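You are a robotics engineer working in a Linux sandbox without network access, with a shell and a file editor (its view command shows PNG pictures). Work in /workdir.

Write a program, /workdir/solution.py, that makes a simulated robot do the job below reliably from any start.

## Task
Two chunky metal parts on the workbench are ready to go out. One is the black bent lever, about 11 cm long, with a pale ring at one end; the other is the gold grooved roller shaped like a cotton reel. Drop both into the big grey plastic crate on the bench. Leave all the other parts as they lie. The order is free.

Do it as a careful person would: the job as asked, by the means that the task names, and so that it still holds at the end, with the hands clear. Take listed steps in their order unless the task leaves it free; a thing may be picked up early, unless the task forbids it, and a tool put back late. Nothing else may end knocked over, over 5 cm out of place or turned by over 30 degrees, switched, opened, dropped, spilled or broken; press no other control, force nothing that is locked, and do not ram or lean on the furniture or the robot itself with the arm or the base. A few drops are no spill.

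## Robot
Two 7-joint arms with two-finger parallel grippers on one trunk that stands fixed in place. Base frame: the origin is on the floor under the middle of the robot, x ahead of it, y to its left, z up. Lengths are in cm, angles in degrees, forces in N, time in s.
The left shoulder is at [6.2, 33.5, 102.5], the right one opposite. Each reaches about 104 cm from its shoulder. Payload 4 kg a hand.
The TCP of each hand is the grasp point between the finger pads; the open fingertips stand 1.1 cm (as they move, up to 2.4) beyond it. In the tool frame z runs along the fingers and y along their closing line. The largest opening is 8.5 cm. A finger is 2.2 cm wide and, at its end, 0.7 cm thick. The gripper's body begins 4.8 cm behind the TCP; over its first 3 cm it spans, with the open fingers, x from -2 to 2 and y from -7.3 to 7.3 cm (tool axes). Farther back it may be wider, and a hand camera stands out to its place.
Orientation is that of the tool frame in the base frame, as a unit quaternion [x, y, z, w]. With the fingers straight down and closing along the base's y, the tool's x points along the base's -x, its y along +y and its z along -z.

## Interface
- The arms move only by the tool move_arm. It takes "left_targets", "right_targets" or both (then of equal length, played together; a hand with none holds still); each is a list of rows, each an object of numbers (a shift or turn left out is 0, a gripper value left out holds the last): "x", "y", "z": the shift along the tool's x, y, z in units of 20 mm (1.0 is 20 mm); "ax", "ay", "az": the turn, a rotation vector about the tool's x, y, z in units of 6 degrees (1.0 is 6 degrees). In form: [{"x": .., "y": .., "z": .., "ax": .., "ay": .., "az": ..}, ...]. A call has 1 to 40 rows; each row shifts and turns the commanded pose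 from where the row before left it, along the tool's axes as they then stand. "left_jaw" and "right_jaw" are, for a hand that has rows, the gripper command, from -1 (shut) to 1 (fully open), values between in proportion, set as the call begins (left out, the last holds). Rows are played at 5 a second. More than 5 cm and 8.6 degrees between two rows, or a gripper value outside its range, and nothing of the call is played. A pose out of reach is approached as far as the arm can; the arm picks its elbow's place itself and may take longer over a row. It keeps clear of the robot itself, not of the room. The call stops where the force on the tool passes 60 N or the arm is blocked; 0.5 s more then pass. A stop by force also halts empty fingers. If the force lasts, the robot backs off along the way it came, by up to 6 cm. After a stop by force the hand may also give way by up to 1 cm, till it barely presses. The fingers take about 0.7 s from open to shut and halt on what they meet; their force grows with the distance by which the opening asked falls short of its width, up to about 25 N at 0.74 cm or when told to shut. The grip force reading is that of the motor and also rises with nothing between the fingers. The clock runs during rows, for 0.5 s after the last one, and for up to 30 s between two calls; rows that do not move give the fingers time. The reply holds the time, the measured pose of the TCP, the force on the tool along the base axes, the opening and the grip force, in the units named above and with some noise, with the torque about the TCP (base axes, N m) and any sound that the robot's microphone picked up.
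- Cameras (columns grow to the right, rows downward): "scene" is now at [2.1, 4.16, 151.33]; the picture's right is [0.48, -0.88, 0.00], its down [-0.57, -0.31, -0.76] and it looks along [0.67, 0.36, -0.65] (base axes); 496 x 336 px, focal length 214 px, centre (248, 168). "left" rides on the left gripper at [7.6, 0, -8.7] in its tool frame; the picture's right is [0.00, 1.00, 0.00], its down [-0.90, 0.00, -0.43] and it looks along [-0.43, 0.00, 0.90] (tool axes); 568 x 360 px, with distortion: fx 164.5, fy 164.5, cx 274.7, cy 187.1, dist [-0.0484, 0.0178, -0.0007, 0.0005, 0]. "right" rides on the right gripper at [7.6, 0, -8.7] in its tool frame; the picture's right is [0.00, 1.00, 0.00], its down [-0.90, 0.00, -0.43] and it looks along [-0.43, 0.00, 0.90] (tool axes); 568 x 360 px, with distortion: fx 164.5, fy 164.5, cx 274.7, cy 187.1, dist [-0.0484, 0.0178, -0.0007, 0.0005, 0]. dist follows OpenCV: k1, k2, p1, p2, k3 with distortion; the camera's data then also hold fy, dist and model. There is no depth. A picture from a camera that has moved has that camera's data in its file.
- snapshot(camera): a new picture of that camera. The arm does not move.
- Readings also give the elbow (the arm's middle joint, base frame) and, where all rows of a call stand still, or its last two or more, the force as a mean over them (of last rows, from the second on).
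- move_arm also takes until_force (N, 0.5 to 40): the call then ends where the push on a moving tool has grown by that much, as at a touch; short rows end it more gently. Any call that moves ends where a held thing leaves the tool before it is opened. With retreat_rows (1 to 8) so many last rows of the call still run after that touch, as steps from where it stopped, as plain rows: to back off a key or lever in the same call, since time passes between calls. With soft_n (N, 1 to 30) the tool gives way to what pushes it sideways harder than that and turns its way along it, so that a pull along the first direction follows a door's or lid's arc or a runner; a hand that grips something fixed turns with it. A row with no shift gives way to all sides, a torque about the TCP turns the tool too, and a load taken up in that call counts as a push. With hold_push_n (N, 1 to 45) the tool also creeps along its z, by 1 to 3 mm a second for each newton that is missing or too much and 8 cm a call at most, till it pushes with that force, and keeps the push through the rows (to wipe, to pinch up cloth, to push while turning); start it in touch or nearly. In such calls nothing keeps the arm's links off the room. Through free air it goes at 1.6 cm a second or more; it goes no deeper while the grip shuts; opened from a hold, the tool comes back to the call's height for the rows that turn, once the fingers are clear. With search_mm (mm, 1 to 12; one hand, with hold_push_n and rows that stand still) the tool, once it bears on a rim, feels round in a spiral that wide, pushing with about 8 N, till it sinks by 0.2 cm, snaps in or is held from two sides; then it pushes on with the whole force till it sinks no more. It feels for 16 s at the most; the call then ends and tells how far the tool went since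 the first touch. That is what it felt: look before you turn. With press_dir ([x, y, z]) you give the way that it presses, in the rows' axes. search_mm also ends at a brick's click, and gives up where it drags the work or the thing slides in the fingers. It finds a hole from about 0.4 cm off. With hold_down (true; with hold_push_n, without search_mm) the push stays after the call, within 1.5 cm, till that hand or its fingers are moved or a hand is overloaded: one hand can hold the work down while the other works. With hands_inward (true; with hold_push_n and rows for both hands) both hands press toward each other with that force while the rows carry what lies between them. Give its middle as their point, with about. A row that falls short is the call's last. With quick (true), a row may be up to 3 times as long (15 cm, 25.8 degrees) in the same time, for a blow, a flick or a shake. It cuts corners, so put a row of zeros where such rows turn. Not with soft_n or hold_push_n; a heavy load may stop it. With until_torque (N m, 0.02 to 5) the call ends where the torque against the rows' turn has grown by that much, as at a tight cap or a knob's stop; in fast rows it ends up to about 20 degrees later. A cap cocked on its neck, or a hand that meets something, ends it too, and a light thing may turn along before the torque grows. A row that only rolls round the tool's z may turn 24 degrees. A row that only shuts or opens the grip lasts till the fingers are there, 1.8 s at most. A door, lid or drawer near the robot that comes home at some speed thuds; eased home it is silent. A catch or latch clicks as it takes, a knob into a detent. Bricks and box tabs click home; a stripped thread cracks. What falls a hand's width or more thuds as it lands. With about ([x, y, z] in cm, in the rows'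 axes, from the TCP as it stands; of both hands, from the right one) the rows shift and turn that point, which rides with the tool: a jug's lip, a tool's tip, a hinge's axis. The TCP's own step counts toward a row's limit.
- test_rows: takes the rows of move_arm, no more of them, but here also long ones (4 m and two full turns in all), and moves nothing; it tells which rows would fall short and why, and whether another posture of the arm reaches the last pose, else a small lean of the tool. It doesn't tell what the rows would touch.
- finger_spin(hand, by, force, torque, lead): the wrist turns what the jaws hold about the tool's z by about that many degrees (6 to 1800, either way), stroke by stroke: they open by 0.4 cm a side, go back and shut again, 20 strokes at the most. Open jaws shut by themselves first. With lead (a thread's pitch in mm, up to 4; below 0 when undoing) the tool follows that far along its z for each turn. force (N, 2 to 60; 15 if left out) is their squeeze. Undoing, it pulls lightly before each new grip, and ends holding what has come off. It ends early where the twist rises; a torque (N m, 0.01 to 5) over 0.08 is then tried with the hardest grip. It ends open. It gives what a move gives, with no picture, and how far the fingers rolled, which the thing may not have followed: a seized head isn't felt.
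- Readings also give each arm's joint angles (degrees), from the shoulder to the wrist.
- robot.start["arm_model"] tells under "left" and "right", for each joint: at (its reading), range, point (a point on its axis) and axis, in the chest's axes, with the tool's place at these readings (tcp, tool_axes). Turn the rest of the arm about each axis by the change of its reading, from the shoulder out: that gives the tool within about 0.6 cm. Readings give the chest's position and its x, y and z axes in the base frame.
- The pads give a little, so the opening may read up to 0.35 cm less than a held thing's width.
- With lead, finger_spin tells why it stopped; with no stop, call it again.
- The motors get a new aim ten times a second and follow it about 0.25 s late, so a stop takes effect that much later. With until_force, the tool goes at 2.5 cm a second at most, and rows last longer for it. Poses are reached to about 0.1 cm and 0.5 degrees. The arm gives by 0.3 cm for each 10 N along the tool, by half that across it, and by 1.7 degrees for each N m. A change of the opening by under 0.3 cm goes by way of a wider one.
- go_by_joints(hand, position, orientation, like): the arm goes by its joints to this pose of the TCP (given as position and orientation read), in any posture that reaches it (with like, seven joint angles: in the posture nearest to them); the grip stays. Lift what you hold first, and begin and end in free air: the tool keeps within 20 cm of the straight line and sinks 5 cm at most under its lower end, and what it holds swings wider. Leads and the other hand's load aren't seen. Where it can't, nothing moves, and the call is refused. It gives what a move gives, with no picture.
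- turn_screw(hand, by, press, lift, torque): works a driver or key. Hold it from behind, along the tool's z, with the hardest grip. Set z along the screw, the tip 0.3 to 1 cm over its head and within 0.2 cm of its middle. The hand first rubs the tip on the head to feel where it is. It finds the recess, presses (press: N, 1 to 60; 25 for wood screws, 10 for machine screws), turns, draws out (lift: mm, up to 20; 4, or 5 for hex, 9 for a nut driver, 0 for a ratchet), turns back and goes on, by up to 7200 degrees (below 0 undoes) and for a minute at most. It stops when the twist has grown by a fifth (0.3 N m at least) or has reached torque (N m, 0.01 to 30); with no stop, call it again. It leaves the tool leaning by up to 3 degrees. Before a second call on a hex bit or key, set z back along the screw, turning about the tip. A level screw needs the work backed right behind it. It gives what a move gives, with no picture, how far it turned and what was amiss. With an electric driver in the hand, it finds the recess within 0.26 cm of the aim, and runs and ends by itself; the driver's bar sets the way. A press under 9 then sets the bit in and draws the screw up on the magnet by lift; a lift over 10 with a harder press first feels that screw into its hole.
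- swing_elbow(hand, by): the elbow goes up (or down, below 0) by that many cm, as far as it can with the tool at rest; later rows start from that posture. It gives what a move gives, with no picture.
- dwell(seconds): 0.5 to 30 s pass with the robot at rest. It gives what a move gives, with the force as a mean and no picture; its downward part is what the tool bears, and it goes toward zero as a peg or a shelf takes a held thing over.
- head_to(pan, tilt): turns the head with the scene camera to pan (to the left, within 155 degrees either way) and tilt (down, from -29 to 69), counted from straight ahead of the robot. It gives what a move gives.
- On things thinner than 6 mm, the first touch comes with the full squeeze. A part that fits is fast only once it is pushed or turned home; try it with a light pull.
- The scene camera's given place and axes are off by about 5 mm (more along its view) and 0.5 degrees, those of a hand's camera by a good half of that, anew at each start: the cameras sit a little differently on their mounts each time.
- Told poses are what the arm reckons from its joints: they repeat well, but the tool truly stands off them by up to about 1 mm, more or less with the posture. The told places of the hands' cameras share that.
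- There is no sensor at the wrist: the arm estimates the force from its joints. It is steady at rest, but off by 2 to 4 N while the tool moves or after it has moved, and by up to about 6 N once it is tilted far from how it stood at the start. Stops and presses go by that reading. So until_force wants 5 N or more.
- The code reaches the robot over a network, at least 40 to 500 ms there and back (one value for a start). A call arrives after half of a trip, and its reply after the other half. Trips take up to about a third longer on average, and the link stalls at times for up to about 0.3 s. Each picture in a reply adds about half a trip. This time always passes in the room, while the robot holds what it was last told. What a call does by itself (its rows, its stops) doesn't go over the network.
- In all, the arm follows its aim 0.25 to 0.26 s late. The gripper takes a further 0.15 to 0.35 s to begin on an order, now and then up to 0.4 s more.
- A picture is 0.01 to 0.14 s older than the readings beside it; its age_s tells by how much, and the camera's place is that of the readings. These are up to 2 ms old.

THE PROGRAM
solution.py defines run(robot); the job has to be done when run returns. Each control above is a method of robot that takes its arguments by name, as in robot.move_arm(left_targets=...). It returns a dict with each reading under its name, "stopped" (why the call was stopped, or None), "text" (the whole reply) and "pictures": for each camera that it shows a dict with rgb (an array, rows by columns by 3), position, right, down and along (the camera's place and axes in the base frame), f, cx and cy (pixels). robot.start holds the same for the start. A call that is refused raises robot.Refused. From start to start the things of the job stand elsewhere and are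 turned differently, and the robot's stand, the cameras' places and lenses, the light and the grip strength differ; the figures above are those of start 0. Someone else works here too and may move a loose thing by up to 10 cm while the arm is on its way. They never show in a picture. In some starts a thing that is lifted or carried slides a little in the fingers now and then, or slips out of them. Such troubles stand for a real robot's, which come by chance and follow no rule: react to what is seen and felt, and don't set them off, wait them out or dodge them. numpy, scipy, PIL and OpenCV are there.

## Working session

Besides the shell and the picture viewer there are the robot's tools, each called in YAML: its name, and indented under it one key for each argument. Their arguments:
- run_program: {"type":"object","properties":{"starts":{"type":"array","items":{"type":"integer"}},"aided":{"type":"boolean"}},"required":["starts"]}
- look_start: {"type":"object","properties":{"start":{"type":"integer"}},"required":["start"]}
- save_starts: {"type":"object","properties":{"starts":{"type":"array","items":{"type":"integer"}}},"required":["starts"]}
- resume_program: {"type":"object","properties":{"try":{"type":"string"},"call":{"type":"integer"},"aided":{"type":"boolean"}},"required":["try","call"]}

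Start 0 reads:
clock: 0.0
left_position: [34.2, 15.86, 127.12]
left_orientation: [0.0, 1.0, 0.0, 0.0]
left_contact_force: [0.0, 0.0, 0.0]
left_moment: [0.0, 0.0, 0.0]
left_opening: 8.51
left_grip_force: 0.0
left_joint angles: [24.7, 6.7, -8.0, 57.4, 1.1, 115.9, 147.8]
left_elbow: [10.6, 31.49, 144.3]
right_position: [36.11, -10.47, 127.06]
right_orientation: [0.0, 1.0, 0.001, 0.001]
right_contact_force: [0.0, 0.0, 0.0]
right_moment: [0.0, 0.0, 0.0]
right_opening: 8.51
right_grip_force: 0.0
right_joint angles: [33.8, 13.4, -4.4, 48.9, 1.1, 117.5, 142.4]
right_elbow: [14.38, -28.0, 143.38]
chest position: [0.01, 0.01, 102.48]
chest axes: [[1.0, -0.0002, 0.0], [0.0002, 1.0, 0.0], [0.0, 0.0, 1.0]]
head pan, tilt: [28.4, 40.3]
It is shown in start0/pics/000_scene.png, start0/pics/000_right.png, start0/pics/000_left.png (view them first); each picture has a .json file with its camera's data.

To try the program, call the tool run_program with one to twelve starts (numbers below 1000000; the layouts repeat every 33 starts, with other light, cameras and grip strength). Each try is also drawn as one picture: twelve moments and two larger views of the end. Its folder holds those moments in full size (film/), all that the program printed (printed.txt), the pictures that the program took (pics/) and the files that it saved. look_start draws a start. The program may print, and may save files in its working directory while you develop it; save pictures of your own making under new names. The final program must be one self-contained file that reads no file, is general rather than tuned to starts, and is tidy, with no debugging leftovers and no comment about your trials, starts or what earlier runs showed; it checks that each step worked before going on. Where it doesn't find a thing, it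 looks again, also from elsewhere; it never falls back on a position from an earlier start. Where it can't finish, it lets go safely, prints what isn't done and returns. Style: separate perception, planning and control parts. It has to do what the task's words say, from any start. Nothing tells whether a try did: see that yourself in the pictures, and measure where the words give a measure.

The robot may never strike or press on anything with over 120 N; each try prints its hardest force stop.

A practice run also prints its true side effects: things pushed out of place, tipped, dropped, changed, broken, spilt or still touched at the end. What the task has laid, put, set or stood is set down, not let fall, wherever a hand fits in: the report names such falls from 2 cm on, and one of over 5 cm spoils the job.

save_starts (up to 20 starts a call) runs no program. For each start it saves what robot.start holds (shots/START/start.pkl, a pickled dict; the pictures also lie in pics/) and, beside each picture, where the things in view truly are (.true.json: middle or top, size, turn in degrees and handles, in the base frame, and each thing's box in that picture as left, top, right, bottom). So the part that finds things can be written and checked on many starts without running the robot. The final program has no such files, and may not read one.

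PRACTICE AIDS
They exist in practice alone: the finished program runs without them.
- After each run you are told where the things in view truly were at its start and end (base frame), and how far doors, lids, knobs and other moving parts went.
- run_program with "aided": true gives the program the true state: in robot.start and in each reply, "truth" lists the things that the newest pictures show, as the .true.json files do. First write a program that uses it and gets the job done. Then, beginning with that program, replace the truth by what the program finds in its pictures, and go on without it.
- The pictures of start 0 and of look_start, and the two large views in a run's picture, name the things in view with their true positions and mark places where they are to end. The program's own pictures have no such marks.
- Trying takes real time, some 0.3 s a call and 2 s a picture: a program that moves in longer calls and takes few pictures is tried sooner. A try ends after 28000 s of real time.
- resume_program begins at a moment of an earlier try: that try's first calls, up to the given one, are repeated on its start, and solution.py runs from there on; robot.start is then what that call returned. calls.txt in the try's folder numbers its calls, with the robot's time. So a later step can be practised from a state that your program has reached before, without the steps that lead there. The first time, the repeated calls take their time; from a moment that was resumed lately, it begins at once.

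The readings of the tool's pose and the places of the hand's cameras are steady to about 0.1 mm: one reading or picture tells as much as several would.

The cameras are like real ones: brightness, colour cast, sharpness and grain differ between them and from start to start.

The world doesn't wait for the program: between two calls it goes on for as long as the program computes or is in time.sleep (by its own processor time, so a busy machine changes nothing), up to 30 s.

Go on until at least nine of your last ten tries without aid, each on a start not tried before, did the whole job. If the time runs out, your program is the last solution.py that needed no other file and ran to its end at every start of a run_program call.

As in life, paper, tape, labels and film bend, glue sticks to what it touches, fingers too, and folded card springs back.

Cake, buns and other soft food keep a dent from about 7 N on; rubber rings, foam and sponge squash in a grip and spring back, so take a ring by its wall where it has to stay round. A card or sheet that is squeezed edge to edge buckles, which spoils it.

```bash
cd /workdir; ls -laR . | head -50; cat start0/pics/*.json; nproc; python3 -c "import cv2, scipy, numpy; print(cv2.__version__, scipy.__version__, numpy.__version__)"; pip list 2>/dev/null
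```

```text
.:
total 16
drwxr-xr-x  4 agent agent 4096 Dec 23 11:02 .
drwxr-xr-x 22 root  root  4096 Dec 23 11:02 ..
drwxr-xr-x  2 agent agent 4096 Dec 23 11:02 pics
drwxr-xr-x  3 agent agent 4096 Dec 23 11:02 start0

./pics:
total 8
drwxr-xr-x 2 agent agent 4096 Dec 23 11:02 .
drwxr-xr-x 4 agent agent 4096 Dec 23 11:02 ..

./start0:
total 12
drwxr-xr-x 3 agent agent 4096 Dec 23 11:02 .
drwxr-xr-x 4 agent agent 4096 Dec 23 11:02 ..
drwxr-xr-x 2 agent agent 4096 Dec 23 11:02 pics

./start0/pics:
total 768
drwxr-xr-x 2 agent agent   4096 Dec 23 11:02 .
drwxr-xr-x 3 agent agent   4096 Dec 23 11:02 ..
-rw-r--r-- 1 agent agent    272 Jan  1  1970 000_left.json
-rw-r--r-- 1 agent agent 268100 Jan  1  1970 000_left.png
-rw-r--r-- 1 agent agent    273 Jan  1  1970 000_right.json
-rw-r--r-- 1 agent agent 262712 Jan  1  1970 000_right.png
-rw-r--r-- 1 agent agent    191 Jan  1  1970 000_scene.json
-rw-r--r-- 1 agent agent 229208 Jan  1  1970 000_scene.png
{"position": [26.64, 15.85, 135.82], "right": [0.0005, 1.0, 0.0015], "down": [0.9016, -0.0011, 0.4327], "along": [0.4327, 0.0011, -0.9016], "f": 164.5, "cx": 274.7, "cy": 187.1, "fy": 164.5, "dist": [-0.0484, 0.0178, -0.0007, 0.0005, 0], "model": "radial", "age_s": 0.019}{"position": [28.52, -10.52, 135.75], "right": [0.0007, 1.0, 0.0031], "down": [0.9009, -0.0019, 0.4339], "along": [0.4339, 0.0024, -0.9009], "f": 164.5, "cx": 274.7, "cy": 187.1, "fy": 164.5, "dist": [-0.0484, 0.0178, -0.0007, 0.0005, 0], "model": "radial", "age_s": 0.023}{"position": [2.1, 4.16, 151.33], "right": [0.4751, -0.88, 0.0], "down": [-0.5695, -0.3074, -0.7623], "along": [0.6708, 0.3622, -0.6472], "f": 214.0, "cx": 248.0, "cy": 168.0, "age_s": 0.038}2
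4.12.0 1.16.1 2.3.5
```

View /workdir/start0/pics/000_scene.png

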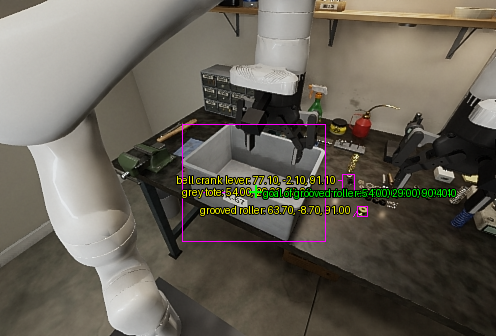

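View /workdir/start0/pics/000_right.png

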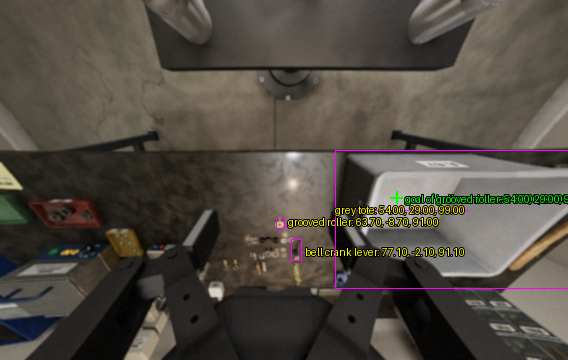

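View /workdir/start0/pics/000_left.png

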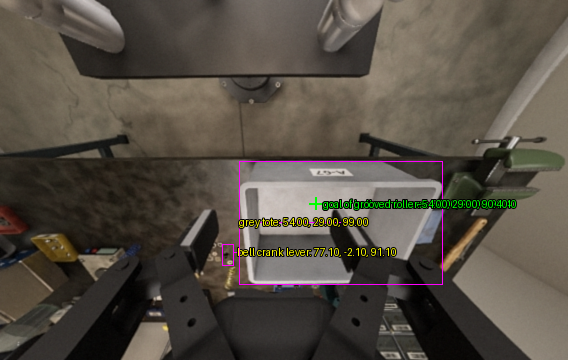

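save_starts:
  starts: [0,1,2,3,4,5,6,7,8,9,10,11,12,13,14,15,16,17,18,19]

```text
shots/0: start.pkl, pics/000_scene.true.json, pics/000_right.true.json, pics/000_left.true.json
shots/1: start.pkl, pics/000_scene.true.json, pics/000_right.true.json, pics/000_left.true.json
shots/2: start.pkl, pics/000_scene.true.json, pics/000_right.true.json, pics/000_left.true.json
shots/3: start.pkl, pics/000_scene.true.json, pics/000_right.true.json, pics/000_left.true.json
shots/4: start.pkl, pics/000_scene.true.json, pics/000_right.true.json, pics/000_left.true.json
shots/5: start.pkl, pics/000_scene.true.json, pics/000_right.true.json, pics/000_left.true.json
shots/6: start.pkl, pics/000_scene.true.json, pics/000_right.true.json, pics/000_left.true.json
shots/7: start.pkl, pics/000_scene.true.json, pics/000_right.true.json, pics/000_left.true.json
shots/8: start.pkl, pics/000_scene.true.json, pics/000_right.true.json, pics/000_left.true.json
shots/9: start.pkl, pics/000_scene.true.json, pics/000_right.true.json, pics/000_left.true.json
shots/10: start.pkl, pics/000_scene.true.json, pics/000_right.true.json, pics/000_left.true.json
shots/11: start.pkl, pics/000_scene.true.json, pics/000_right.true.json, pics/000_left.true.json
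shots/12: start.pkl, pics/000_scene.true.json, pics/000_right.true.json, pics/000_left.true.json
shots/13: start.pkl, pics/000_scene.true.json, pics/000_right.true.json, pics/000_left.true.json
shots/14: start.pkl, pics/000_scene.true.json, pics/000_right.true.json, pics/000_left.true.json
shots/15: start.pkl, pics/000_scene.true.json, pics/000_right.true.json, pics/000_left.true.json
shots/16: start.pkl, pics/000_scene.true.json, pics/000_right.true.json, pics/000_left.true.json
shots/17: start.pkl, pics/000_scene.true.json, pics/000_right.true.json, pics/000_left.true.json
shots/18: start.pkl, pics/000_scene.true.json, pics/000_right.true.json, pics/000_left.true.json
shots/19: start.pkl, pics/000_scene.true.json, pics/000_right.true.json, pics/000_left.true.json
```

look_start:
  start: 1

```text
clock: 0.0
left_position: [35.83, 11.39, 127.09]
left_orientation: [0.0, 1.0, 0.0, 0.0]
left_contact_force: [0.0, 0.0, 0.0]
left_moment: [0.0, 0.0, 0.0]
left_opening: 8.51
left_grip_force: 0.0
left_joint angles: [36.9, 12.2, 1.8, 50.5, -0.4, 117.3, 144.7]
left_elbow: [13.41, 28.1, 143.6]
right_position: [33.2, -17.69, 127.09]
right_orientation: [0.0, 1.0, 0.0, 0.0]
right_contact_force: [0.0, 0.0, 0.0]
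right_moment: [0.0, 0.0, 0.0]
right_opening: 8.51
right_grip_force: 0.0
right_joint angles: [25.9, 4.0, -3.7, 60.4, 0.3, 115.6, 150.5]
right_elbow: [8.91, -32.2, 144.49]
chest position: [0.01, 0.01, 102.47]
chest axes: [[1.0, -0.0002, 0.0], [0.0002, 1.0, 0.0], [0.0, 0.0, 1.0]]
head pan, tilt: [6.5, 35.2]
pictures: runs/002_start1/pics/000_scene.png, runs/002_start1/pics/000_right.png, runs/002_start1/pics/000_left.png
```

```bash
cd /workdir; ls shots/0 shots/0/pics; cat shots/0/pics/*.true.json; python3 -c "
import pickle
d=pickle.load(open('shots/0/start.pkl','rb'))
for k,v in d.items():
    if k!='pictures': print(k,repr(v))
for k,v in d['pictures'].items():
    print(k,{a:(b if a!='rgb' else b.shape) for a,b in v.items()})
"
```

```text
shots/0:
pics
start.pkl

shots/0/pics:
000_left.json
000_left.png
000_left.true.json
000_right.json
000_right.png
000_right.true.json
000_scene.json
000_scene.png
000_scene.true.json
{"time_s": 0.0, "things": [{"name": "bell crank lever", "centre": [77.1, -2.1, 91.1], "size": [3.6, 10.6, 2.8], "yaw": -90.0, "tilt": 15, "foot_top_z": [89.1, 93.0], "box": [222, 244, 233, 265]}, {"name": "spares box", "top": [54.0, 29.0, 90.4], "size": [36.5, 26.5], "yaw": -90.0}, {"name": "grooved roller", "centre": [63.7, -8.7, 91.0], "size": [2.7, 2.7, 2.1], "yaw": 125.0, "tilt": 0, "foot_top_z": [90.0, 92.1]}, {"name": "grey tote", "centre": [54.0, 29.0, 99.0], "size": [40.0, 30.0, 18.0], "yaw": -90.0, "tilt": 0, "foot_top_z": [90.0, 108.0], "box": [239, 161, 442, 284]}]}{"time_s": 0.0, "things": [{"name": "bell crank lever", "centre": [77.1, -2.1, 91.1], "size": [3.6, 10.6, 2.8], "yaw": -90.0, "tilt": 15, "foot_top_z": [89.1, 93.0], "box": [291, 239, 301, 260]}, {"name": "spares box", "top": [54.0, 29.0, 90.4], "size": [36.5, 26.5], "yaw": -90.0},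 {"name": "grooved roller", "centre": [63.7, -8.7, 91.0], "size": [2.7, 2.7, 2.1], "yaw": 125.0, "tilt": 0, "foot_top_z": [90.0, 92.1], "box": [276, 218, 284, 228]}, {"name": "grey tote", "centre": [54.0, 29.0, 99.0], "size": [40.0, 30.0, 18.0], "yaw": -90.0, "tilt": 0, "foot_top_z": [90.0, 108.0], "box": [335, 150, 623, 288]}]}{"time_s": 0.0, "things": [{"name": "bell crank lever", "centre": [77.1, -2.1, 91.1], "size": [3.6, 10.6, 2.8], "yaw": -90.0, "tilt": 15, "foot_top_z": [89.1, 93.0], "box": [342, 174, 354, 191]}, {"name": "spares box", "top": [54.0, 29.0, 90.4], "size": [36.5, 26.5], "yaw": -90.0}, {"name": "grooved roller", "centre": [63.7, -8.7, 91.0], "size": [2.7, 2.7, 2.1], "yaw": 125.0, "tilt": 0, "foot_top_z": [90.0, 92.1], "box": [357, 206, 367, 216]}, {"name": "grey tote", "centre": [54.0, 29.0, 99.0], "size": [40.0, 30.0, 18.0], "yaw": -90.0, "tilt": 0, "foot_top_z": [90.0, 108.0], "box": [182, 124, 325, 241]}]}stopped None
text 'clock: 0.0\nleft_position: [34.2, 15.86, 127.12]\nleft_orientation: [0.0, 1.0, 0.0, 0.0]\nleft_contact_force: [0.0, 0.0, 0.0]\nleft_moment: [0.0, 0.0, 0.0]\nleft_opening: 8.51\nleft_grip_force: 0.0\nleft_joint angles: [24.7, 6.7, -8.0, 57.4, 1.1, 115.9, 147.8]\nleft_elbow: [10.6, 31.49, 144.3]\nright_position: [36.11, -10.47, 127.06]\nright_orientation: [0.0, 1.0, 0.001, 0.001]\nright_contact_force: [0.0, 0.0, 0.0]\nright_moment: [0.0, 0.0, 0.0]\nright_opening: 8.51\nright_grip_force: 0.0\nright_joint angles: [33.8, 13.4, -4.4, 48.9, 1.1, 117.5, 142.4]\nright_elbow: [14.38, -28.0, 143.38]\nchest position: [0.01, 0.01, 102.48]\nchest axes: [[1.0, -0.0002, 0.0], [0.0002, 1.0, 0.0], [0.0, 0.0, 1.0]]\nhead pan, tilt: [28.4, 40.3]'
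clock 0.0
left_position [34.2, 15.86, 127.12]
left_orientation [0.0, 1.0, 0.0, 0.0]
left_contact_force [0.0, 0.0, 0.0]
left_moment [0.0, 0.0, 0.0]
left_opening 8.51
left_grip_force 0.0
left_joint angles [24.7, 6.7, -8.0, 57.4, 1.1, 115.9, 147.8]
left_elbow [10.6, 31.49, 144.3]
right_position [36.11, -10.47, 127.06]
right_orientation [0.0, 1.0, 0.001, 0.001]
right_contact_force [0.0, 0.0, 0.0]
right_moment [0.0, 0.0, 0.0]
right_opening 8.51
right_grip_force 0.0
right_joint angles [33.8, 13.4, -4.4, 48.9, 1.1, 117.5, 142.4]
right_elbow [14.38, -28.0, 143.38]
chest position [0.01, 0.01, 102.48]
chest axes [[1.0, -0.0002, 0.0], [0.0002, 1.0, 0.0], [0.0, 0.0, 1.0]]
head pan, tilt [28.4, 40.3]
arm_model {'left': {'at': [24.69, 6.69, -8.02, 57.39, 1.08, 115.95, 147.82], 'range': [[-175.0, 175.0], [-126.0, 126.0], [-175.0, 175.0], [2.0, 145.0], [-175.0, 175.0], [-117.0, 117.0], [-175.0, 175.0]], 'point': [[6.0, 33.0, -12.84], [6.22, 33.49, 0.0], [8.72, 33.04, 20.89], [10.6, 31.48, 41.8], [26.12, 20.96, 50.94], [34.17, 15.87, 55.58], [34.17, 15.86, 38.83]], 'axis': [[0.0, 0.0, -1.0], [0.4176, 0.9086, 0.0], [0.1059, -0.0487, 0.9932], [0.5394, 0.8419, -0.0163], [0.7608, -0.479, 0.438], [0.5325, 0.8464, 0.0007], [0.0008, 0.0003, -1.0]], 'slides': [False, False, False, False, False, False, False], 'tcp': [34.18, 15.87, 24.63], 'tool_axes': [[-1.0, -0.0001, -0.0008], [-0.0001, 1.0, 0.0003], [0.0008, 0.0003, -1.0]]}, 'right': {'at': [33.84, 13.45, -4.39, 48.92, 1.14, 117.5, 142.43], 'range': [[-175.0, 175.0], [-126.0, 126.0], [-175.0, 175.0], [2.0, 145.0], [-175.0, 175.0], [-117.0, 117.0], [-175.0, 175.0]], 'point': [[6.0, -33.0, -12.84], [6.3, -33.45, 0.0], [10.72, -31.25, 20.46], [14.39, -28.03, 40.93], [28.63, -16.27, 50.62], [36.05, -10.53, 55.54], [36.08, -10.49, 38.8]], 'axis': [[0.0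, 0.0, 1.0], [-0.5568, 0.8306, 0.0], [-0.1932, -0.1295, -0.9726], [-0.6171, 0.7867, 0.0178], [-0.7019, -0.5401, -0.4643], [-0.6098, 0.7925, 0.0001], [-0.0023, -0.0019, 1.0]], 'slides': [False, False, False, False, False, False, False], 'tcp': [36.11, -10.46, 24.59], 'tool_axes': [[-1.0, -0.0001, -0.0023], [-0.0001, 1.0, 0.0019], [0.0023, 0.0019, -1.0]]}}
scene {'position': array([  2.1 ,   4.16, 151.33]), 'right': array([ 0.4751, -0.88  ,  0.    ]), 'down': array([-0.5695, -0.3074, -0.7623]), 'along': array([ 0.6708,  0.3622, -0.6472]), 'f': 214.0, 'cx': 248.0, 'cy': 168.0, 'age_s': 0.038, 'rgb': (336, 496, 3)}
right {'position': array([ 28.52, -10.52, 135.75]), 'right': array([7.0e-04, 1.0e+00, 3.1e-03]), 'down': array([ 0.9009, -0.0019,  0.4339]), 'along': array([ 0.4339,  0.0024, -0.9009]), 'f': 164.5, 'cx': 274.7, 'cy': 187.1, 'fy': 164.5, 'dist': array([-0.0484,  0.0178, -0.0007,  0.0005,  0.    ]), 'model': 'radial', 'age_s': 0.023, 'rgb': (360, 568, 3)}
left {'position': array([ 26.64,  15.85, 135.82]), 'right': array([5.0e-04, 1.0e+00, 1.5e-03]), 'down': array([ 0.9016, -0.0011,  0.4327]), 'along': array([ 0.4327,  0.0011, -0.9016]), 'f': 164.5, 'cx': 274.7, 'cy': 187.1, 'fy': 164.5, 'dist': array([-0.0484,  0.0178, -0.0007,  0.0005,  0.    ]), 'model': 'radial', 'age_s': 0.019, 'rgb': (360, 568, 3)}
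```

View /workdir/runs/002_start1/pics/000_scene.png

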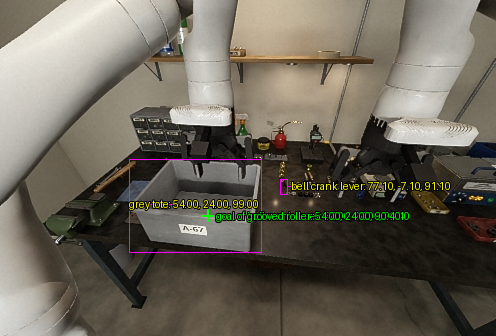

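```bash
cd /workdir; python3 -c "
import json,glob,pickle
for s in range(20):
    T={}
    for f in glob.glob(f'shots/{s}/pics/*.true.json'):
        for t in json.load(open(f))['things']: T[t['name']]=t
    d=pickle.load(open(f'shots/{s}/start.pkl','rb'))
    print(s,d['left_position'],d['right_position'],d['head pan, tilt'],d['chest position'])
    for n in sorted(T):
        t=T[n]
        if n!='spares box': print('   ',n,t.get('centre'),t['size'],t['yaw'],t.get('tilt'),t.get('foot_top_z'))
"
python3 -c "
import pickle,numpy as np
from PIL import Image
for cam in ['scene','right']:
  ims=[pickle.load(open(f'shots/{s}/start.pkl','rb'))['pictures'][cam]['rgb'] for s in range(12)]
  print([i.shape for i in ims])
  Image.fromarray(np.vstack([np.hstack(ims[i:i+3]) for i in range(0,12,3)])).save(f'pics/sheet_{cam}.png')
"
```

```text
0 [34.2, 15.86, 127.12] [36.11, -10.47, 127.06] [28.4, 40.3] [0.01, 0.01, 102.48]
    bell crank lever [77.1, -2.1, 91.1] [3.6, 10.6, 2.8] -90.0 15 [89.1, 93.0]
    grey tote [54.0, 29.0, 99.0] [40.0, 30.0, 18.0] -90.0 0 [90.0, 108.0]
    grooved roller [63.7, -8.7, 91.0] [2.7, 2.7, 2.1] 125.0 0 [90.0, 92.1]
1 [35.83, 11.39, 127.09] [33.2, -17.69, 127.09] [6.5, 35.2] [0.01, 0.01, 102.47]
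    bell crank lever [77.1, -7.1, 91.1] [3.6, 10.6, 2.8] -90.0 15 [89.1, 93.0]
    grey tote [54.0, 24.0, 99.0] [40.0, 30.0, 18.0] -90.0 0 [90.0, 108.0]
    grooved roller [94.9, -22.4, 91.0] [2.7, 2.7, 2.1] 105.0 0 [90.0, 92.1]
2 [30.85, 21.53, 127.1] [37.41, -33.55, 112.92] [26.8, 38.5] [-0.01, -0.0, 102.47]
    bell crank lever [77.1, -2.1, 91.1] [3.6, 10.6, 2.8] -90.0 15 [89.1, 93.0]
    blue coil spring [74.0, -37.5, 91.7] [2.8, 2.8, 3.4] -90.0 0 [90.0, 93.4]
[(336, 496, 3), (336, 496, 3), (336, 496, 3), (336, 496, 3), (336, 496, 3), (336, 496, 3), (336, 496, 3), (336, 496, 3), (336, 496, 3), (336, 496, 3), (336, 496, 3), (336, 496, 3)]
[(360, 568, 3), (360, 568, 3), (360, 568, 3), (360, 568, 3), (360, 568, 3), (360, 568, 3), (360, 568, 3), (360, 568, 3), (360, 568, 3), (360, 568, 3), (360, 568, 3), (360, 568, 3)]Traceback (most recent call last):
  File "<string>", line 11, in <module>
    if n!='spares box': print('   ',n,t.get('centre'),t['size'],t['yaw'],t.get('tilt'),t.get('foot_top_z'))
                                                      ~^^^^^^^^
KeyError: 'size'
```

```bash
cd /workdir; python3 -c "
import json,glob,pickle
for s in range(20):
    T={}
    for f in glob.glob(f'shots/{s}/pics/*.true.json'):
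        for t in json.load(open(f))['things']: T[t['name']]=t
    d=pickle.load(open(f'shots/{s}/start.pkl','rb'))
    print(s,d['left_position'],d['right_position'],d['head pan, tilt'],d['chest position'])
    for n in sorted(T):
        t=T[n]
        if 'size' not in t: print('   ',t)
        elif n!='spares box': print('   ',n,t.get('centre'),t['size'],t['yaw'],t.get('tilt'),t.get('foot_top_z'))
"

```

```text
0 [34.2, 15.86, 127.12] [36.11, -10.47, 127.06] [28.4, 40.3] [0.01, 0.01, 102.48]
    bell crank lever [77.1, -2.1, 91.1] [3.6, 10.6, 2.8] -90.0 15 [89.1, 93.0]
    grey tote [54.0, 29.0, 99.0] [40.0, 30.0, 18.0] -90.0 0 [90.0, 108.0]
    grooved roller [63.7, -8.7, 91.0] [2.7, 2.7, 2.1] 125.0 0 [90.0, 92.1]
1 [35.83, 11.39, 127.09] [33.2, -17.69, 127.09] [6.5, 35.2] [0.01, 0.01, 102.47]
    bell crank lever [77.1, -7.1, 91.1] [3.6, 10.6, 2.8] -90.0 15 [89.1, 93.0]
    grey tote [54.0, 24.0, 99.0] [40.0, 30.0, 18.0] -90.0 0 [90.0, 108.0]
    grooved roller [94.9, -22.4, 91.0] [2.7, 2.7, 2.1] 105.0 0 [90.0, 92.1]
2 [30.85, 21.53, 127.1] [37.41, -33.55, 112.92] [26.8, 38.5] [-0.01, -0.0, 102.47]
    bell crank lever [77.1, -2.1, 91.1] [3.6, 10.6, 2.8] -90.0 15 [89.1, 93.0]
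    blue coil spring [74.0, -37.5, 91.7] [2.8, 2.8, 3.4] -90.0 0 [90.0, 93.4]
    {'name': 'blue coil spring end', 'centre': [74.0, -37.5, 95.1], 'moves': 'slides', 'axis': [0.0, 0.0, -1.0], 'now': -0.0, 'shut_open': [0.0, 3.4], 'box': [106, 256, 122, 268]}
    grey tote [54.0, 29.0, 99.0] [40.0, 30.0, 18.0] -90.0 0 [90.0, 108.0]
3 [33.79, 16.63, 127.08] [35.58, -12.25, 127.11] [27.9, 55.2] [-0.01, -0.01, 102.48]
    bell crank lever [72.1, -7.1, 91.1] [3.6, 10.6, 2.8] -90.0 15 [89.1, 93.0]
    grey tote [49.0, 24.0, 99.0] [40.0, 30.0, 18.0] -90.0 0 [90.0, 108.0]
    grooved roller [85.1, 6.2, 91.0] [2.7, 2.7, 2.1] 27.0 0 [90.0, 92.1]
4 [33.85, 16.51, 127.13] [34.85, -14.25, 127.1] [17.0, 42.3] [-0.0, 0.01, 102.47]
    bell crank lever [82.1, -2.1, 91.1] [3.6, 10.6, 2.8] -90.0 15 [89.1, 93.0]
    grey tote [59.0, 29.0, 99.0] [40.0, 30.0, 18.0] -90.0 0 [90.0, 108.0]
    grooved roller [69.0, -15.5, 91.0] [2.7, 2.7, 2.1] 112.0 0 [90.0, 92.1]
5 [33.61, 16.84, 127.1] [37.38, -33.58, 112.92] [26.7, 51.7] [0.0, 0.01, 102.47]
    bell crank lever [77.1, 2.9, 91.1] [3.6, 10.6, 2.8] -90.0 15 [89.1, 93.0]
    blue coil spring [74.0, -32.5, 91.7] [2.8, 2.8, 3.4] -90.0 0 [90.0, 93.4]
    {'name': 'blue coil spring end', 'centre': [74.0, -32.5, 95.1], 'moves': 'slides', 'axis': [0.0, 0.0, -1.0], 'now': -0.0, 'shut_open': [0.0, 3.4], 'box': [131, 252, 146, 263]}
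    grey tote [54.0, 34.0, 99.0] [40.0, 30.0, 18.0] -90.0 0 [90.0, 108.0]
    grooved roller [93.0, -6.4, 91.0] [2.7, 2.7, 2.1] 14.0 0 [90.0, 92.1]
6 [37.4, 33.49, 112.95] [31.99, -19.81, 127.13] [3.9, 49.8] [0.02, 0.0, 102.46]
    bell crank lever [72.1, -7.1, 91.1] [3.6, 10.6, 2.8] -90.0 15 [89.1, 93.0]
    grey tote [49.0, 24.0, 99.0] [40.0, 30.0, 18.0] -90.0 0 [90.0, 108.0]
    grooved roller [63.2, -27.8, 91.0] [2.7, 2.7, 2.1] 146.0 0 [90.0, 92.1]
    {'name': 'press ram', 'centre': [74.9, 32.0, 112.5], 'moves': 'slides', 'axis': [0.0, 0.0, -1.0], 'now': -0.0, 'shut_open': [0.0, 6.8]}
    steel mounting plate [45.0, 51.0, 90.4] [12.0, 7.0, 0.8] -90.0 0 [90.0, 90.8]
    {'name': 'vice jaw', 'centre': [36.9, 71.0, 95.3], 'moves': 'slides', 'axis': [1.0, 0.0, 0.0], 'now': 0.0, 'shut_open': [-3.0, 4.6], 'box': [456, 113, 629, 184]}
    {'name': 'vice screw', 'centre': [29.3, 71.0, 94.0], 'handles': [[28.8, 71.0, 94.0]], 'moves': 'turns', 'axis': [1.0, 0.0, 0.0], 'pivot': [30.7, 71.0, 94.0], 'now': 0.0, 'shut_open': [-2700.0, 4140.0], 'box': [495, 98, 538, 121]}
    {'name': 'vice tommy bar', 'centre': [29.0, 70.0, 94.0], 'handles': [[29.0, 65.5, 94.0]], 'moves': 'slides', 'axis': [0.0, -1.0, 0.0], 'now': 0.0, 'shut_open': [-6.6, 4.6], 'box': [453, 98, 583, 115]}
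    {'name': 'wiping rag', 'centre': [60.7, 62.9, 90.1], 'corners': [[68.8, 56.6, 90.6], [67.3, 70.8, 90.2], [52.5, 69.2, 90.1], [54.6, 55.0, 90.2]], 'top_z': 90.7, 'own_corners': [[52.5, 69.2, 90.1], [54.6, 55.0, 90.2], [68.8, 56.6, 90.6], [67.3, 70.8, 90.2]], 'lies_open': 1.0, 'box': [365, 217, 421, 262]}
7 [31.24, 21.01, 127.07] [37.37, -33.51, 112.94] [17.5, 49.2] [0.0, -0.01, 102.48]
    bell crank lever [77.1, 2.9, 91.1] [3.6, 10.6, 2.8] -90.0 15 [89.1, 93.0]
    blue coil spring [74.0, -32.5, 91.7] [2.8, 2.8, 3.4] -90.0 0 [90.0, 93.4]
    {'name': 'blue coil spring end', 'centre': [74.0, -32.5, 95.1], 'moves': 'slides', 'axis': [0.0, 0.0, -1.0], 'now': -0.0, 'shut_open': [0.0, 3.4], 'box': [116, 259, 132, 271]}
    grey tote [54.0, 34.0, 99.0] [40.0, 30.0, 18.0] -90.0 0 [90.0, 108.0]
    grooved roller [72.3, 9.8, 91.0] [2.7, 2.7, 2.1] -80.0 0 [90.0, 92.1]
8 [37.39, 33.53, 112.93] [25.29, -38.44, 127.09] [-40.6, 51.5] [-0.0, 0.01, 102.47]
    bell crank lever [53.0, -63.1, 91.1] [3.6, 10.6, 2.8] -135.0 15 [89.1, 93.0]
    grooved roller [53.2, -88.9, 91.0] [2.7, 2.7, 2.1] -5.0 0 [90.0, 92.1]
9 [35.23, 13.21, 127.11] [35.48, -12.58, 127.13] [14.5, 55.3] [-0.0, -0.0, 102.48]
    bell crank lever [72.1, -2.1, 91.1] [3.6, 10.6, 2.8] -90.0 15 [89.1, 93.0]
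    grey tote [46.5, 26.2, 99.0] [40.0, 30.0, 18.0] 88.0 0 [90.0, 108.0]
    grooved roller [64.9, -25.5, 91.0] [2.7, 2.7, 2.1] 9.0 0 [90.0, 92.1]
10 [33.12, 17.86, 127.1] [36.11, -10.31, 127.02] [21.6, 44.6] [-0.0, -0.02, 102.49]
    bell crank lever [77.1, -7.1, 91.1] [3.6, 10.6, 2.8] -90.0 15 [89.1, 93.0]
    grey tote [54.0, 24.0, 99.0] [40.0, 30.0, 18.0] -90.0 0 [90.0, 108.0]
    grooved roller [76.8, 3.2, 91.0] [2.7, 2.7, 2.1] -52.0 0 [90.0, 92.1]
11 [32.65, 18.66, 127.11] [35.9, -11.31, 127.11] [24.4, 49.0] [-0.01, -0.01, 102.47]
    bell crank lever [82.1, -7.1, 91.1] [3.6, 10.6, 2.8] -90.0 15 [89.1, 93.0]
    grey tote [59.0, 24.0, 99.0] [40.0, 30.0, 18.0] -90.0 0 [90.0, 108.0]
    grooved roller [91.1, 5.8, 91.0] [2.7, 2.7, 2.1] -39.0 0 [90.0, 92.1]
12 [32.16, 19.53, 127.14] [36.06, -10.57, 127.14] [7.0, 40.7] [-0.0, -0.02, 102.5]
    bell crank lever [77.1, -2.1, 91.1] [3.6, 10.6, 2.8] -90.0 15 [89.1, 93.0]
    grey tote [54.0, 29.0, 99.0] [40.0, 30.0, 18.0] -90.0 0 [90.0, 108.0]
    grooved roller [80.8, 7.8, 91.0] [2.7, 2.7, 2.1] 106.0 0 [90.0, 92.1]
13 [31.25, 20.92, 127.14] [35.4, -12.68, 127.14] [29.3, 49.9] [-0.0, 0.0, 102.48]
    bell crank lever [77.1, 2.9, 91.1] [3.6, 10.6, 2.8] -90.0 15 [89.1, 93.0]
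    grey tote [54.0, 34.0, 99.0] [40.0, 30.0, 18.0] -90.0 0 [90.0, 108.0]
    grooved roller [91.0, -3.9, 91.0] [2.7, 2.7, 2.1] -22.0 0 [90.0, 92.1]
14 [33.81, 16.51, 127.13] [37.35, -33.52, 112.9] [17.0, 37.3] [0.0, 0.01, 102.48]
    bell crank lever [77.1, -2.1, 91.1] [3.6, 10.6, 2.8] -90.0 15 [89.1, 93.0]
    blue coil spring [74.0, -37.5, 91.7] [2.8, 2.8, 3.4] -90.0 0 [90.0, 93.4]
    {'name': 'blue coil spring end', 'centre': [74.0, -37.5, 95.1], 'moves': 'slides', 'axis': [0.0, 0.0, -1.0], 'now': -0.0, 'shut_open': [0.0, 3.4], 'box': [116, 252, 133, 265]}
    grey tote [54.0, 29.0, 99.0] [40.0, 30.0, 18.0] -90.0 0 [90.0, 108.0]
    grooved roller [66.0, -7.8, 91.0] [2.7, 2.7, 2.1] 140.0 0 [90.0, 92.1]
15 [34.6, 14.67, 127.12] [36.01, -11.08, 127.02] [9.3, 51.4] [-0.01, -0.02, 102.49]
    bell crank lever [72.1, -2.1, 91.1] [3.6, 10.6, 2.8] -90.0 15 [89.1, 93.0]
    grey tote [49.0, 29.0, 99.0] [40.0, 30.0, 18.0] -90.0 0 [90.0, 108.0]
    grooved roller [71.9, -23.0, 91.0] [2.7, 2.7, 2.1] -54.0 0 [90.0, 92.1]
16 [31.43, 20.65, 127.12] [37.32, -33.54, 112.93] [30.9, 38.6] [-0.0, 0.01, 102.49]
    bell crank lever [77.1, 2.9, 91.1] [3.6, 10.6, 2.8] -90.0 15 [89.1, 93.0]
    blue coil spring [74.0, -32.5, 91.7] [2.8, 2.8, 3.4] -90.0 0 [90.0, 93.4]
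    {'name': 'blue coil spring end', 'centre': [74.0, -32.5, 95.1], 'moves': 'slides', 'axis': [0.0, 0.0, -1.0], 'now': -0.0, 'shut_open': [0.0, 3.4]}
    grey tote [54.0, 34.0, 99.0] [40.0, 30.0, 18.0] -90.0 0 [90.0, 108.0]
    grooved roller [95.5, 15.7, 91.0] [2.7, 2.7, 2.1] 14.0 0 [90.0, 92.1]
17 [28.37, 24.73, 127.09] [37.3, -33.56, 112.9] [14.8, 48.5] [-0.01, -0.0, 102.49]
    bell crank lever [72.1, 2.9, 91.1] [3.6, 10.6, 2.8] -90.0 15 [89.1, 93.0]
    blue coil spring [69.0, -32.5, 91.7] [2.8, 2.8, 3.4] -90.0 0 [90.0, 93.4]
    {'name': 'blue coil spring end', 'centre': [69.0, -32.5, 95.1], 'moves': 'slides', 'axis': [0.0, 0.0, -1.0], 'now': -0.0, 'shut_open': [0.0, 3.4], 'box': [109, 252, 124, 263]}
    grey tote [49.0, 34.0, 99.0] [40.0, 30.0, 18.0] -90.0 0 [90.0, 108.0]
    grooved roller [66.5, 9.8, 91.0] [2.7, 2.7, 2.1] -117.0 0 [90.0, 92.1]
18 [32.42, 19.17, 127.12] [37.41, -33.63, 112.89] [28.1, 38.7] [0.0, -0.01, 102.48]
    bell crank lever [77.1, 2.9, 91.1] [3.6, 10.6, 2.8] -90.0 15 [89.1, 93.0]
    blue coil spring [74.0, -32.5, 91.7] [2.8, 2.8, 3.4] -90.0 0 [90.0, 93.4]
    {'name': 'blue coil spring end', 'centre': [74.0, -32.5, 95.1], 'moves': 'slides', 'axis': [0.0, 0.0, -1.0], 'now': -0.0, 'shut_open': [0.0, 3.4], 'box': [125, 254, 139, 264]}
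    grey tote [54.0, 34.0, 99.0] [40.0, 30.0, 18.0] -90.0 0 [90.0, 108.0]
    grooved roller [78.4, 8.4, 91.0] [2.7, 2.7, 2.1] 23.0 0 [90.0, 92.1]
19 [31.02, 21.28, 127.11] [35.89, -11.28, 127.09] [29.7, 43.7] [-0.02, 0.01, 102.48]
    bell crank lever [72.1, -2.1, 91.1] [3.6, 10.6, 2.8] -90.0 15 [89.1, 93.0]
    grey tote [49.0, 29.0, 99.0] [40.0, 30.0, 18.0] -90.0 0 [90.0, 108.0]
    grooved roller [60.4, -4.3, 91.0] [2.7, 2.7, 2.1] -33.0 0 [90.0, 92.1]
```

View /workdir/pics/sheet_scene.png

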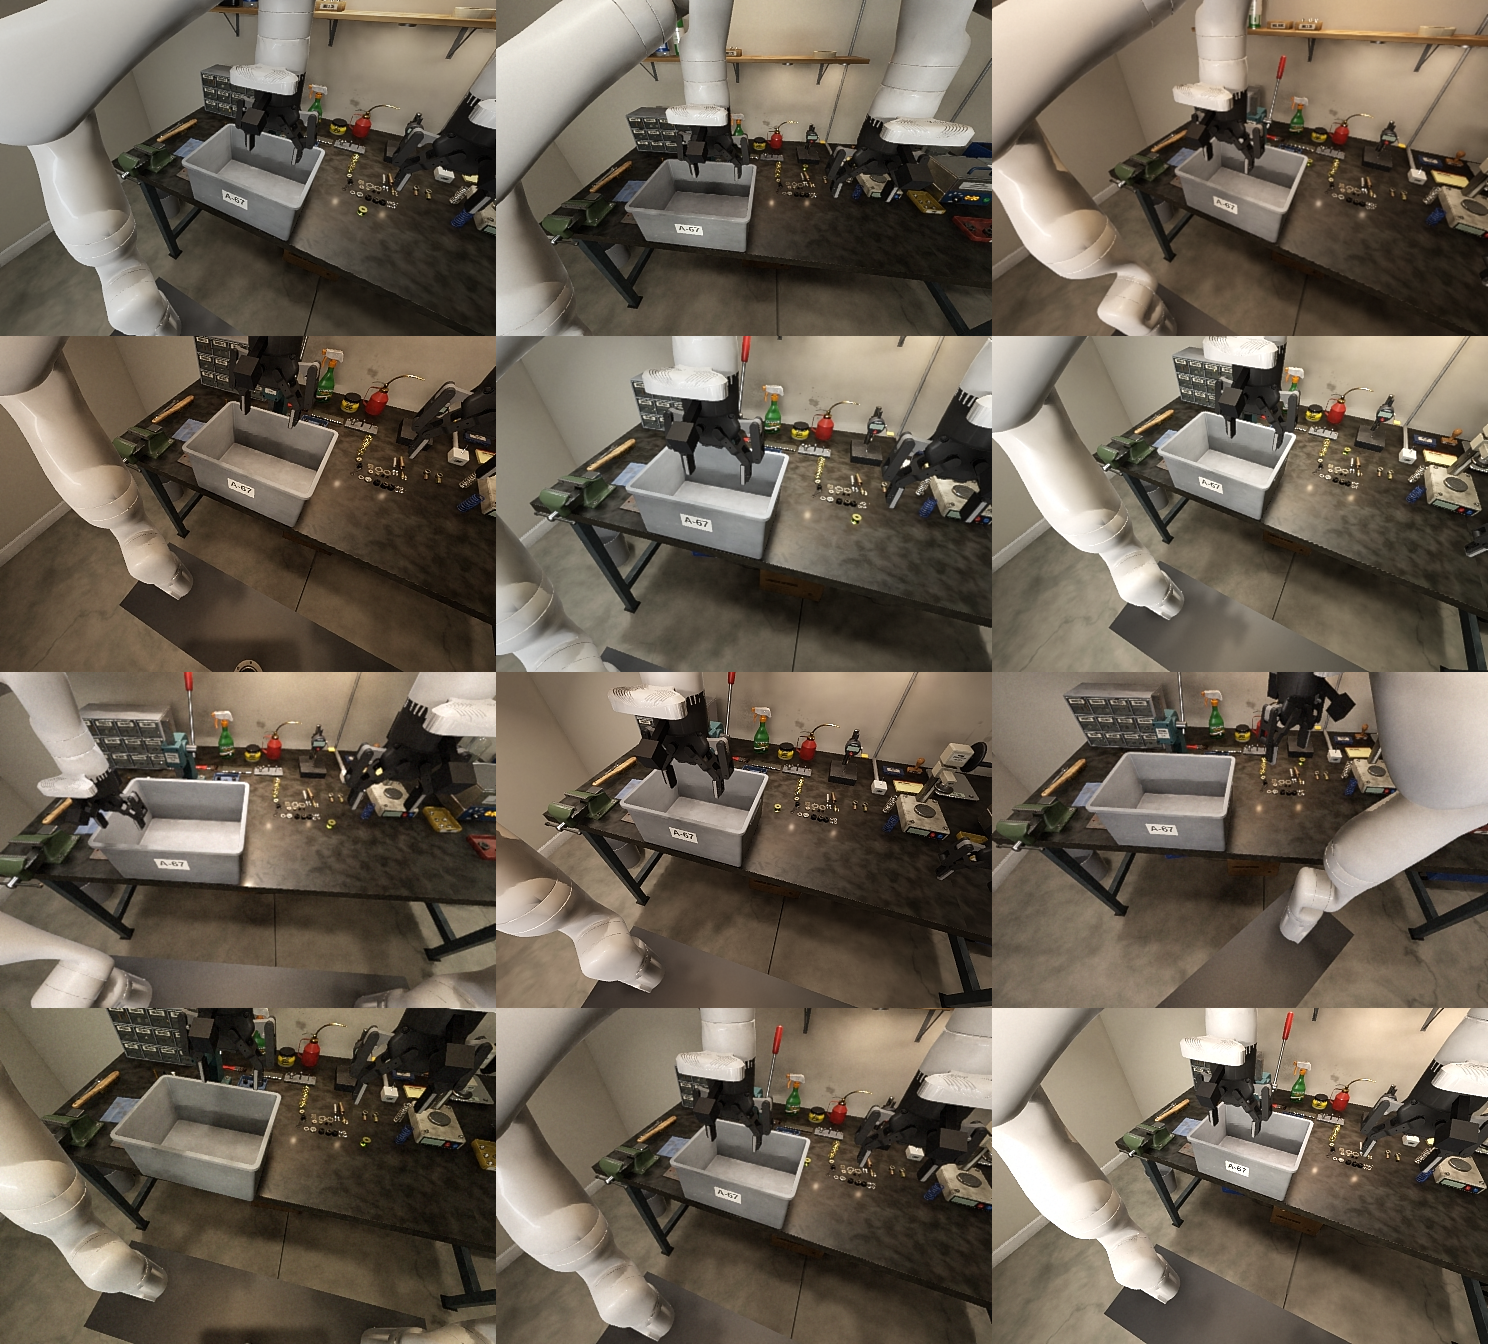

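View /workdir/pics/sheet_right.png

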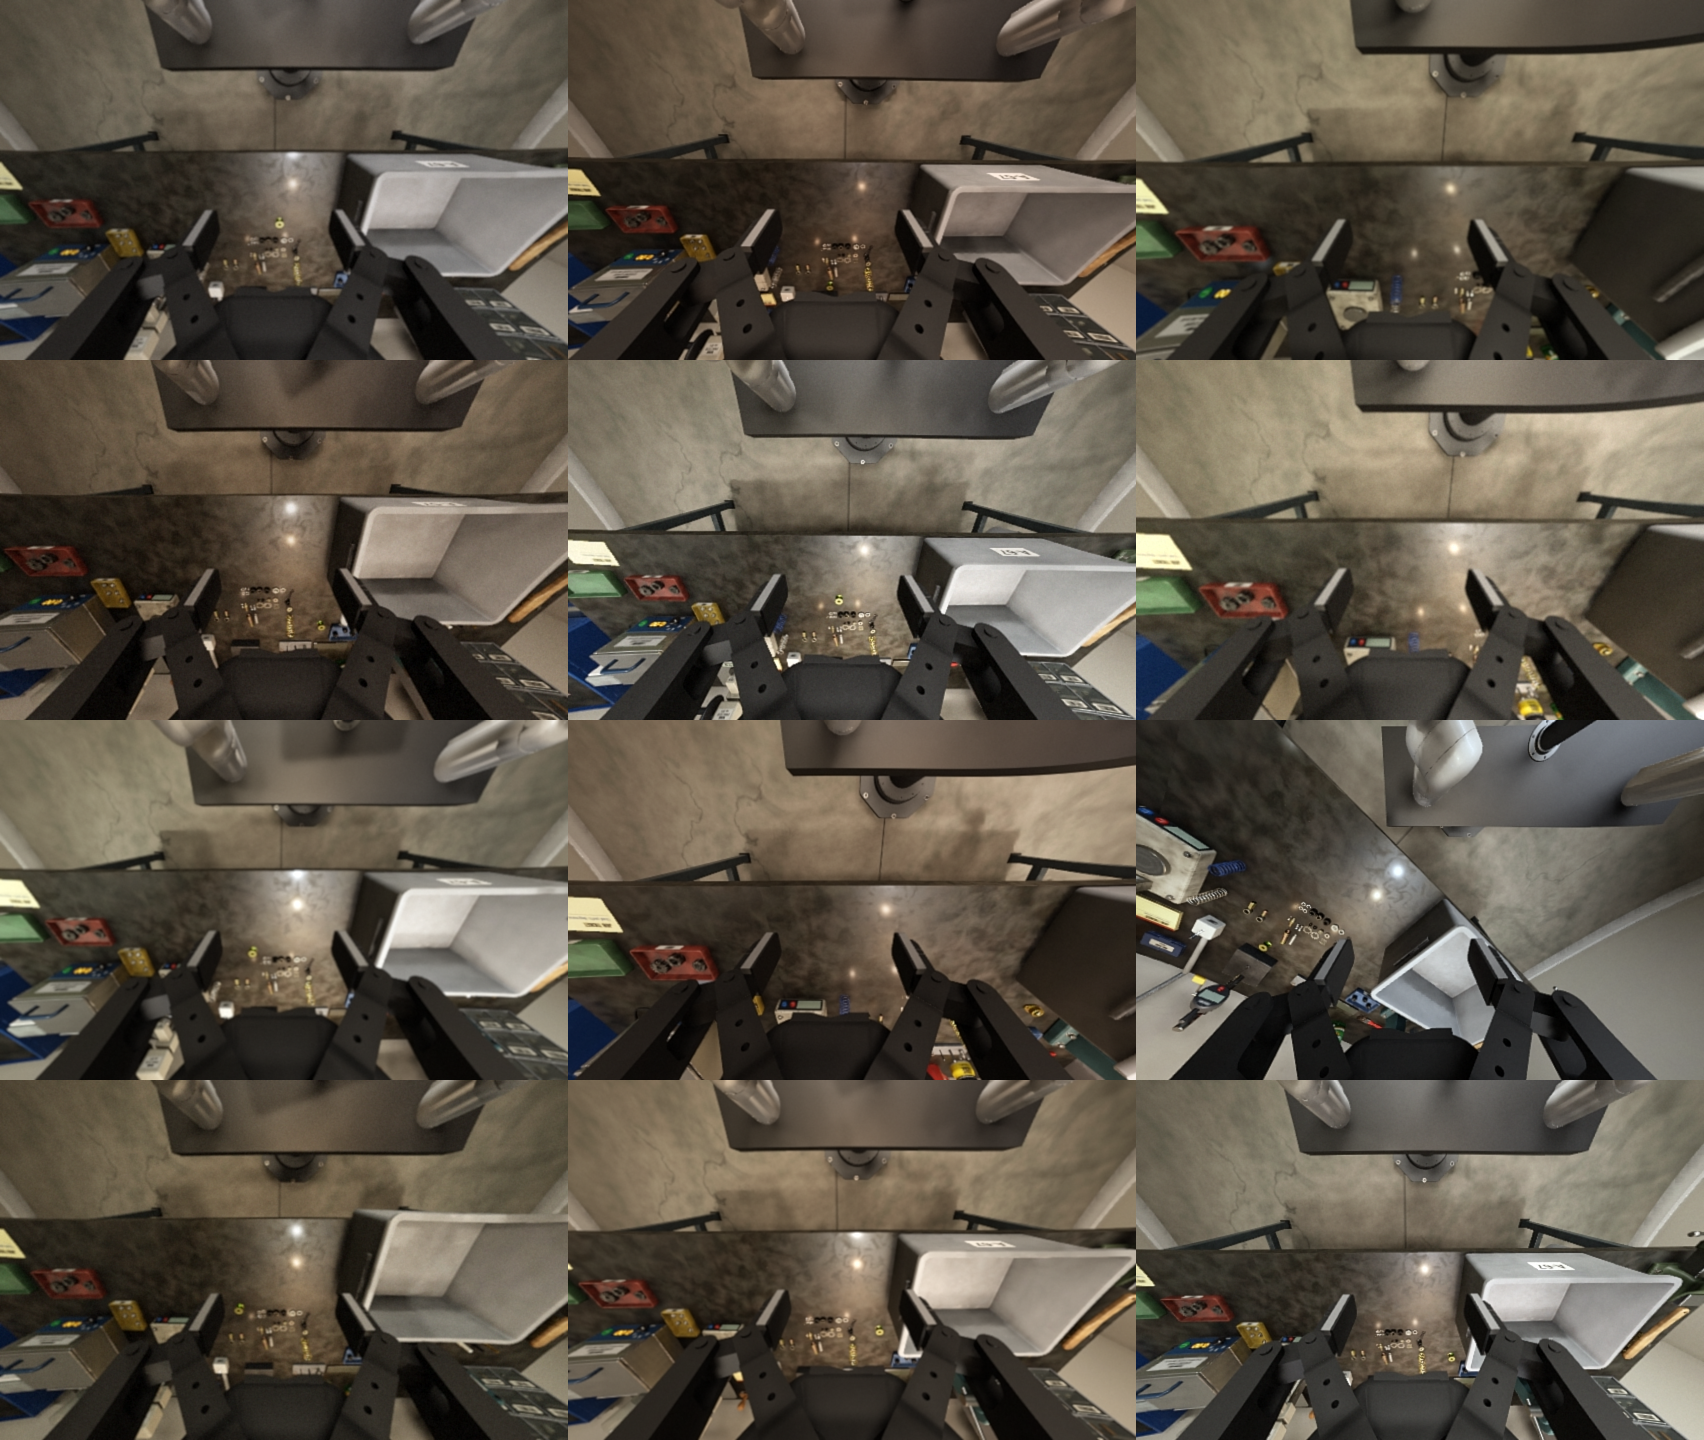

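save_starts:
  starts: [20,21,22,23,24,25,26,27,28,29,30,31,32,33,34,35,41]

```text
shots/20: start.pkl, pics/000_scene.true.json, pics/000_right.true.json, pics/000_left.true.json
shots/21: start.pkl, pics/000_scene.true.json, pics/000_right.true.json, pics/000_left.true.json
shots/22: start.pkl, pics/000_scene.true.json, pics/000_right.true.json, pics/000_left.true.json
shots/23: start.pkl, pics/000_scene.true.json, pics/000_right.true.json, pics/000_left.true.json
shots/24: start.pkl, pics/000_scene.true.json, pics/000_right.true.json, pics/000_left.true.json
shots/25: start.pkl, pics/000_scene.true.json, pics/000_right.true.json, pics/000_left.true.json
shots/26: start.pkl, pics/000_scene.true.json, pics/000_right.true.json, pics/000_left.true.json
shots/27: start.pkl, pics/000_scene.true.json, pics/000_right.true.json, pics/000_left.true.json
shots/28: start.pkl, pics/000_scene.true.json, pics/000_right.true.json, pics/000_left.true.json
shots/29: start.pkl, pics/000_scene.true.json, pics/000_right.true.json, pics/000_left.true.json
shots/30: start.pkl, pics/000_scene.true.json, pics/000_right.true.json, pics/000_left.true.json
shots/31: start.pkl, pics/000_scene.true.json, pics/000_right.true.json, pics/000_left.true.json
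shots/32: start.pkl, pics/000_scene.true.json, pics/000_right.true.json, pics/000_left.true.json
shots/33: start.pkl, pics/000_scene.true.json, pics/000_right.true.json, pics/000_left.true.json
shots/34: start.pkl, pics/000_scene.true.json, pics/000_right.true.json, pics/000_left.true.json
shots/35: start.pkl, pics/000_scene.true.json, pics/000_right.true.json, pics/000_left.true.json
shots/41: start.pkl, pics/000_scene.true.json, pics/000_right.true.json, pics/000_left.true.json
```

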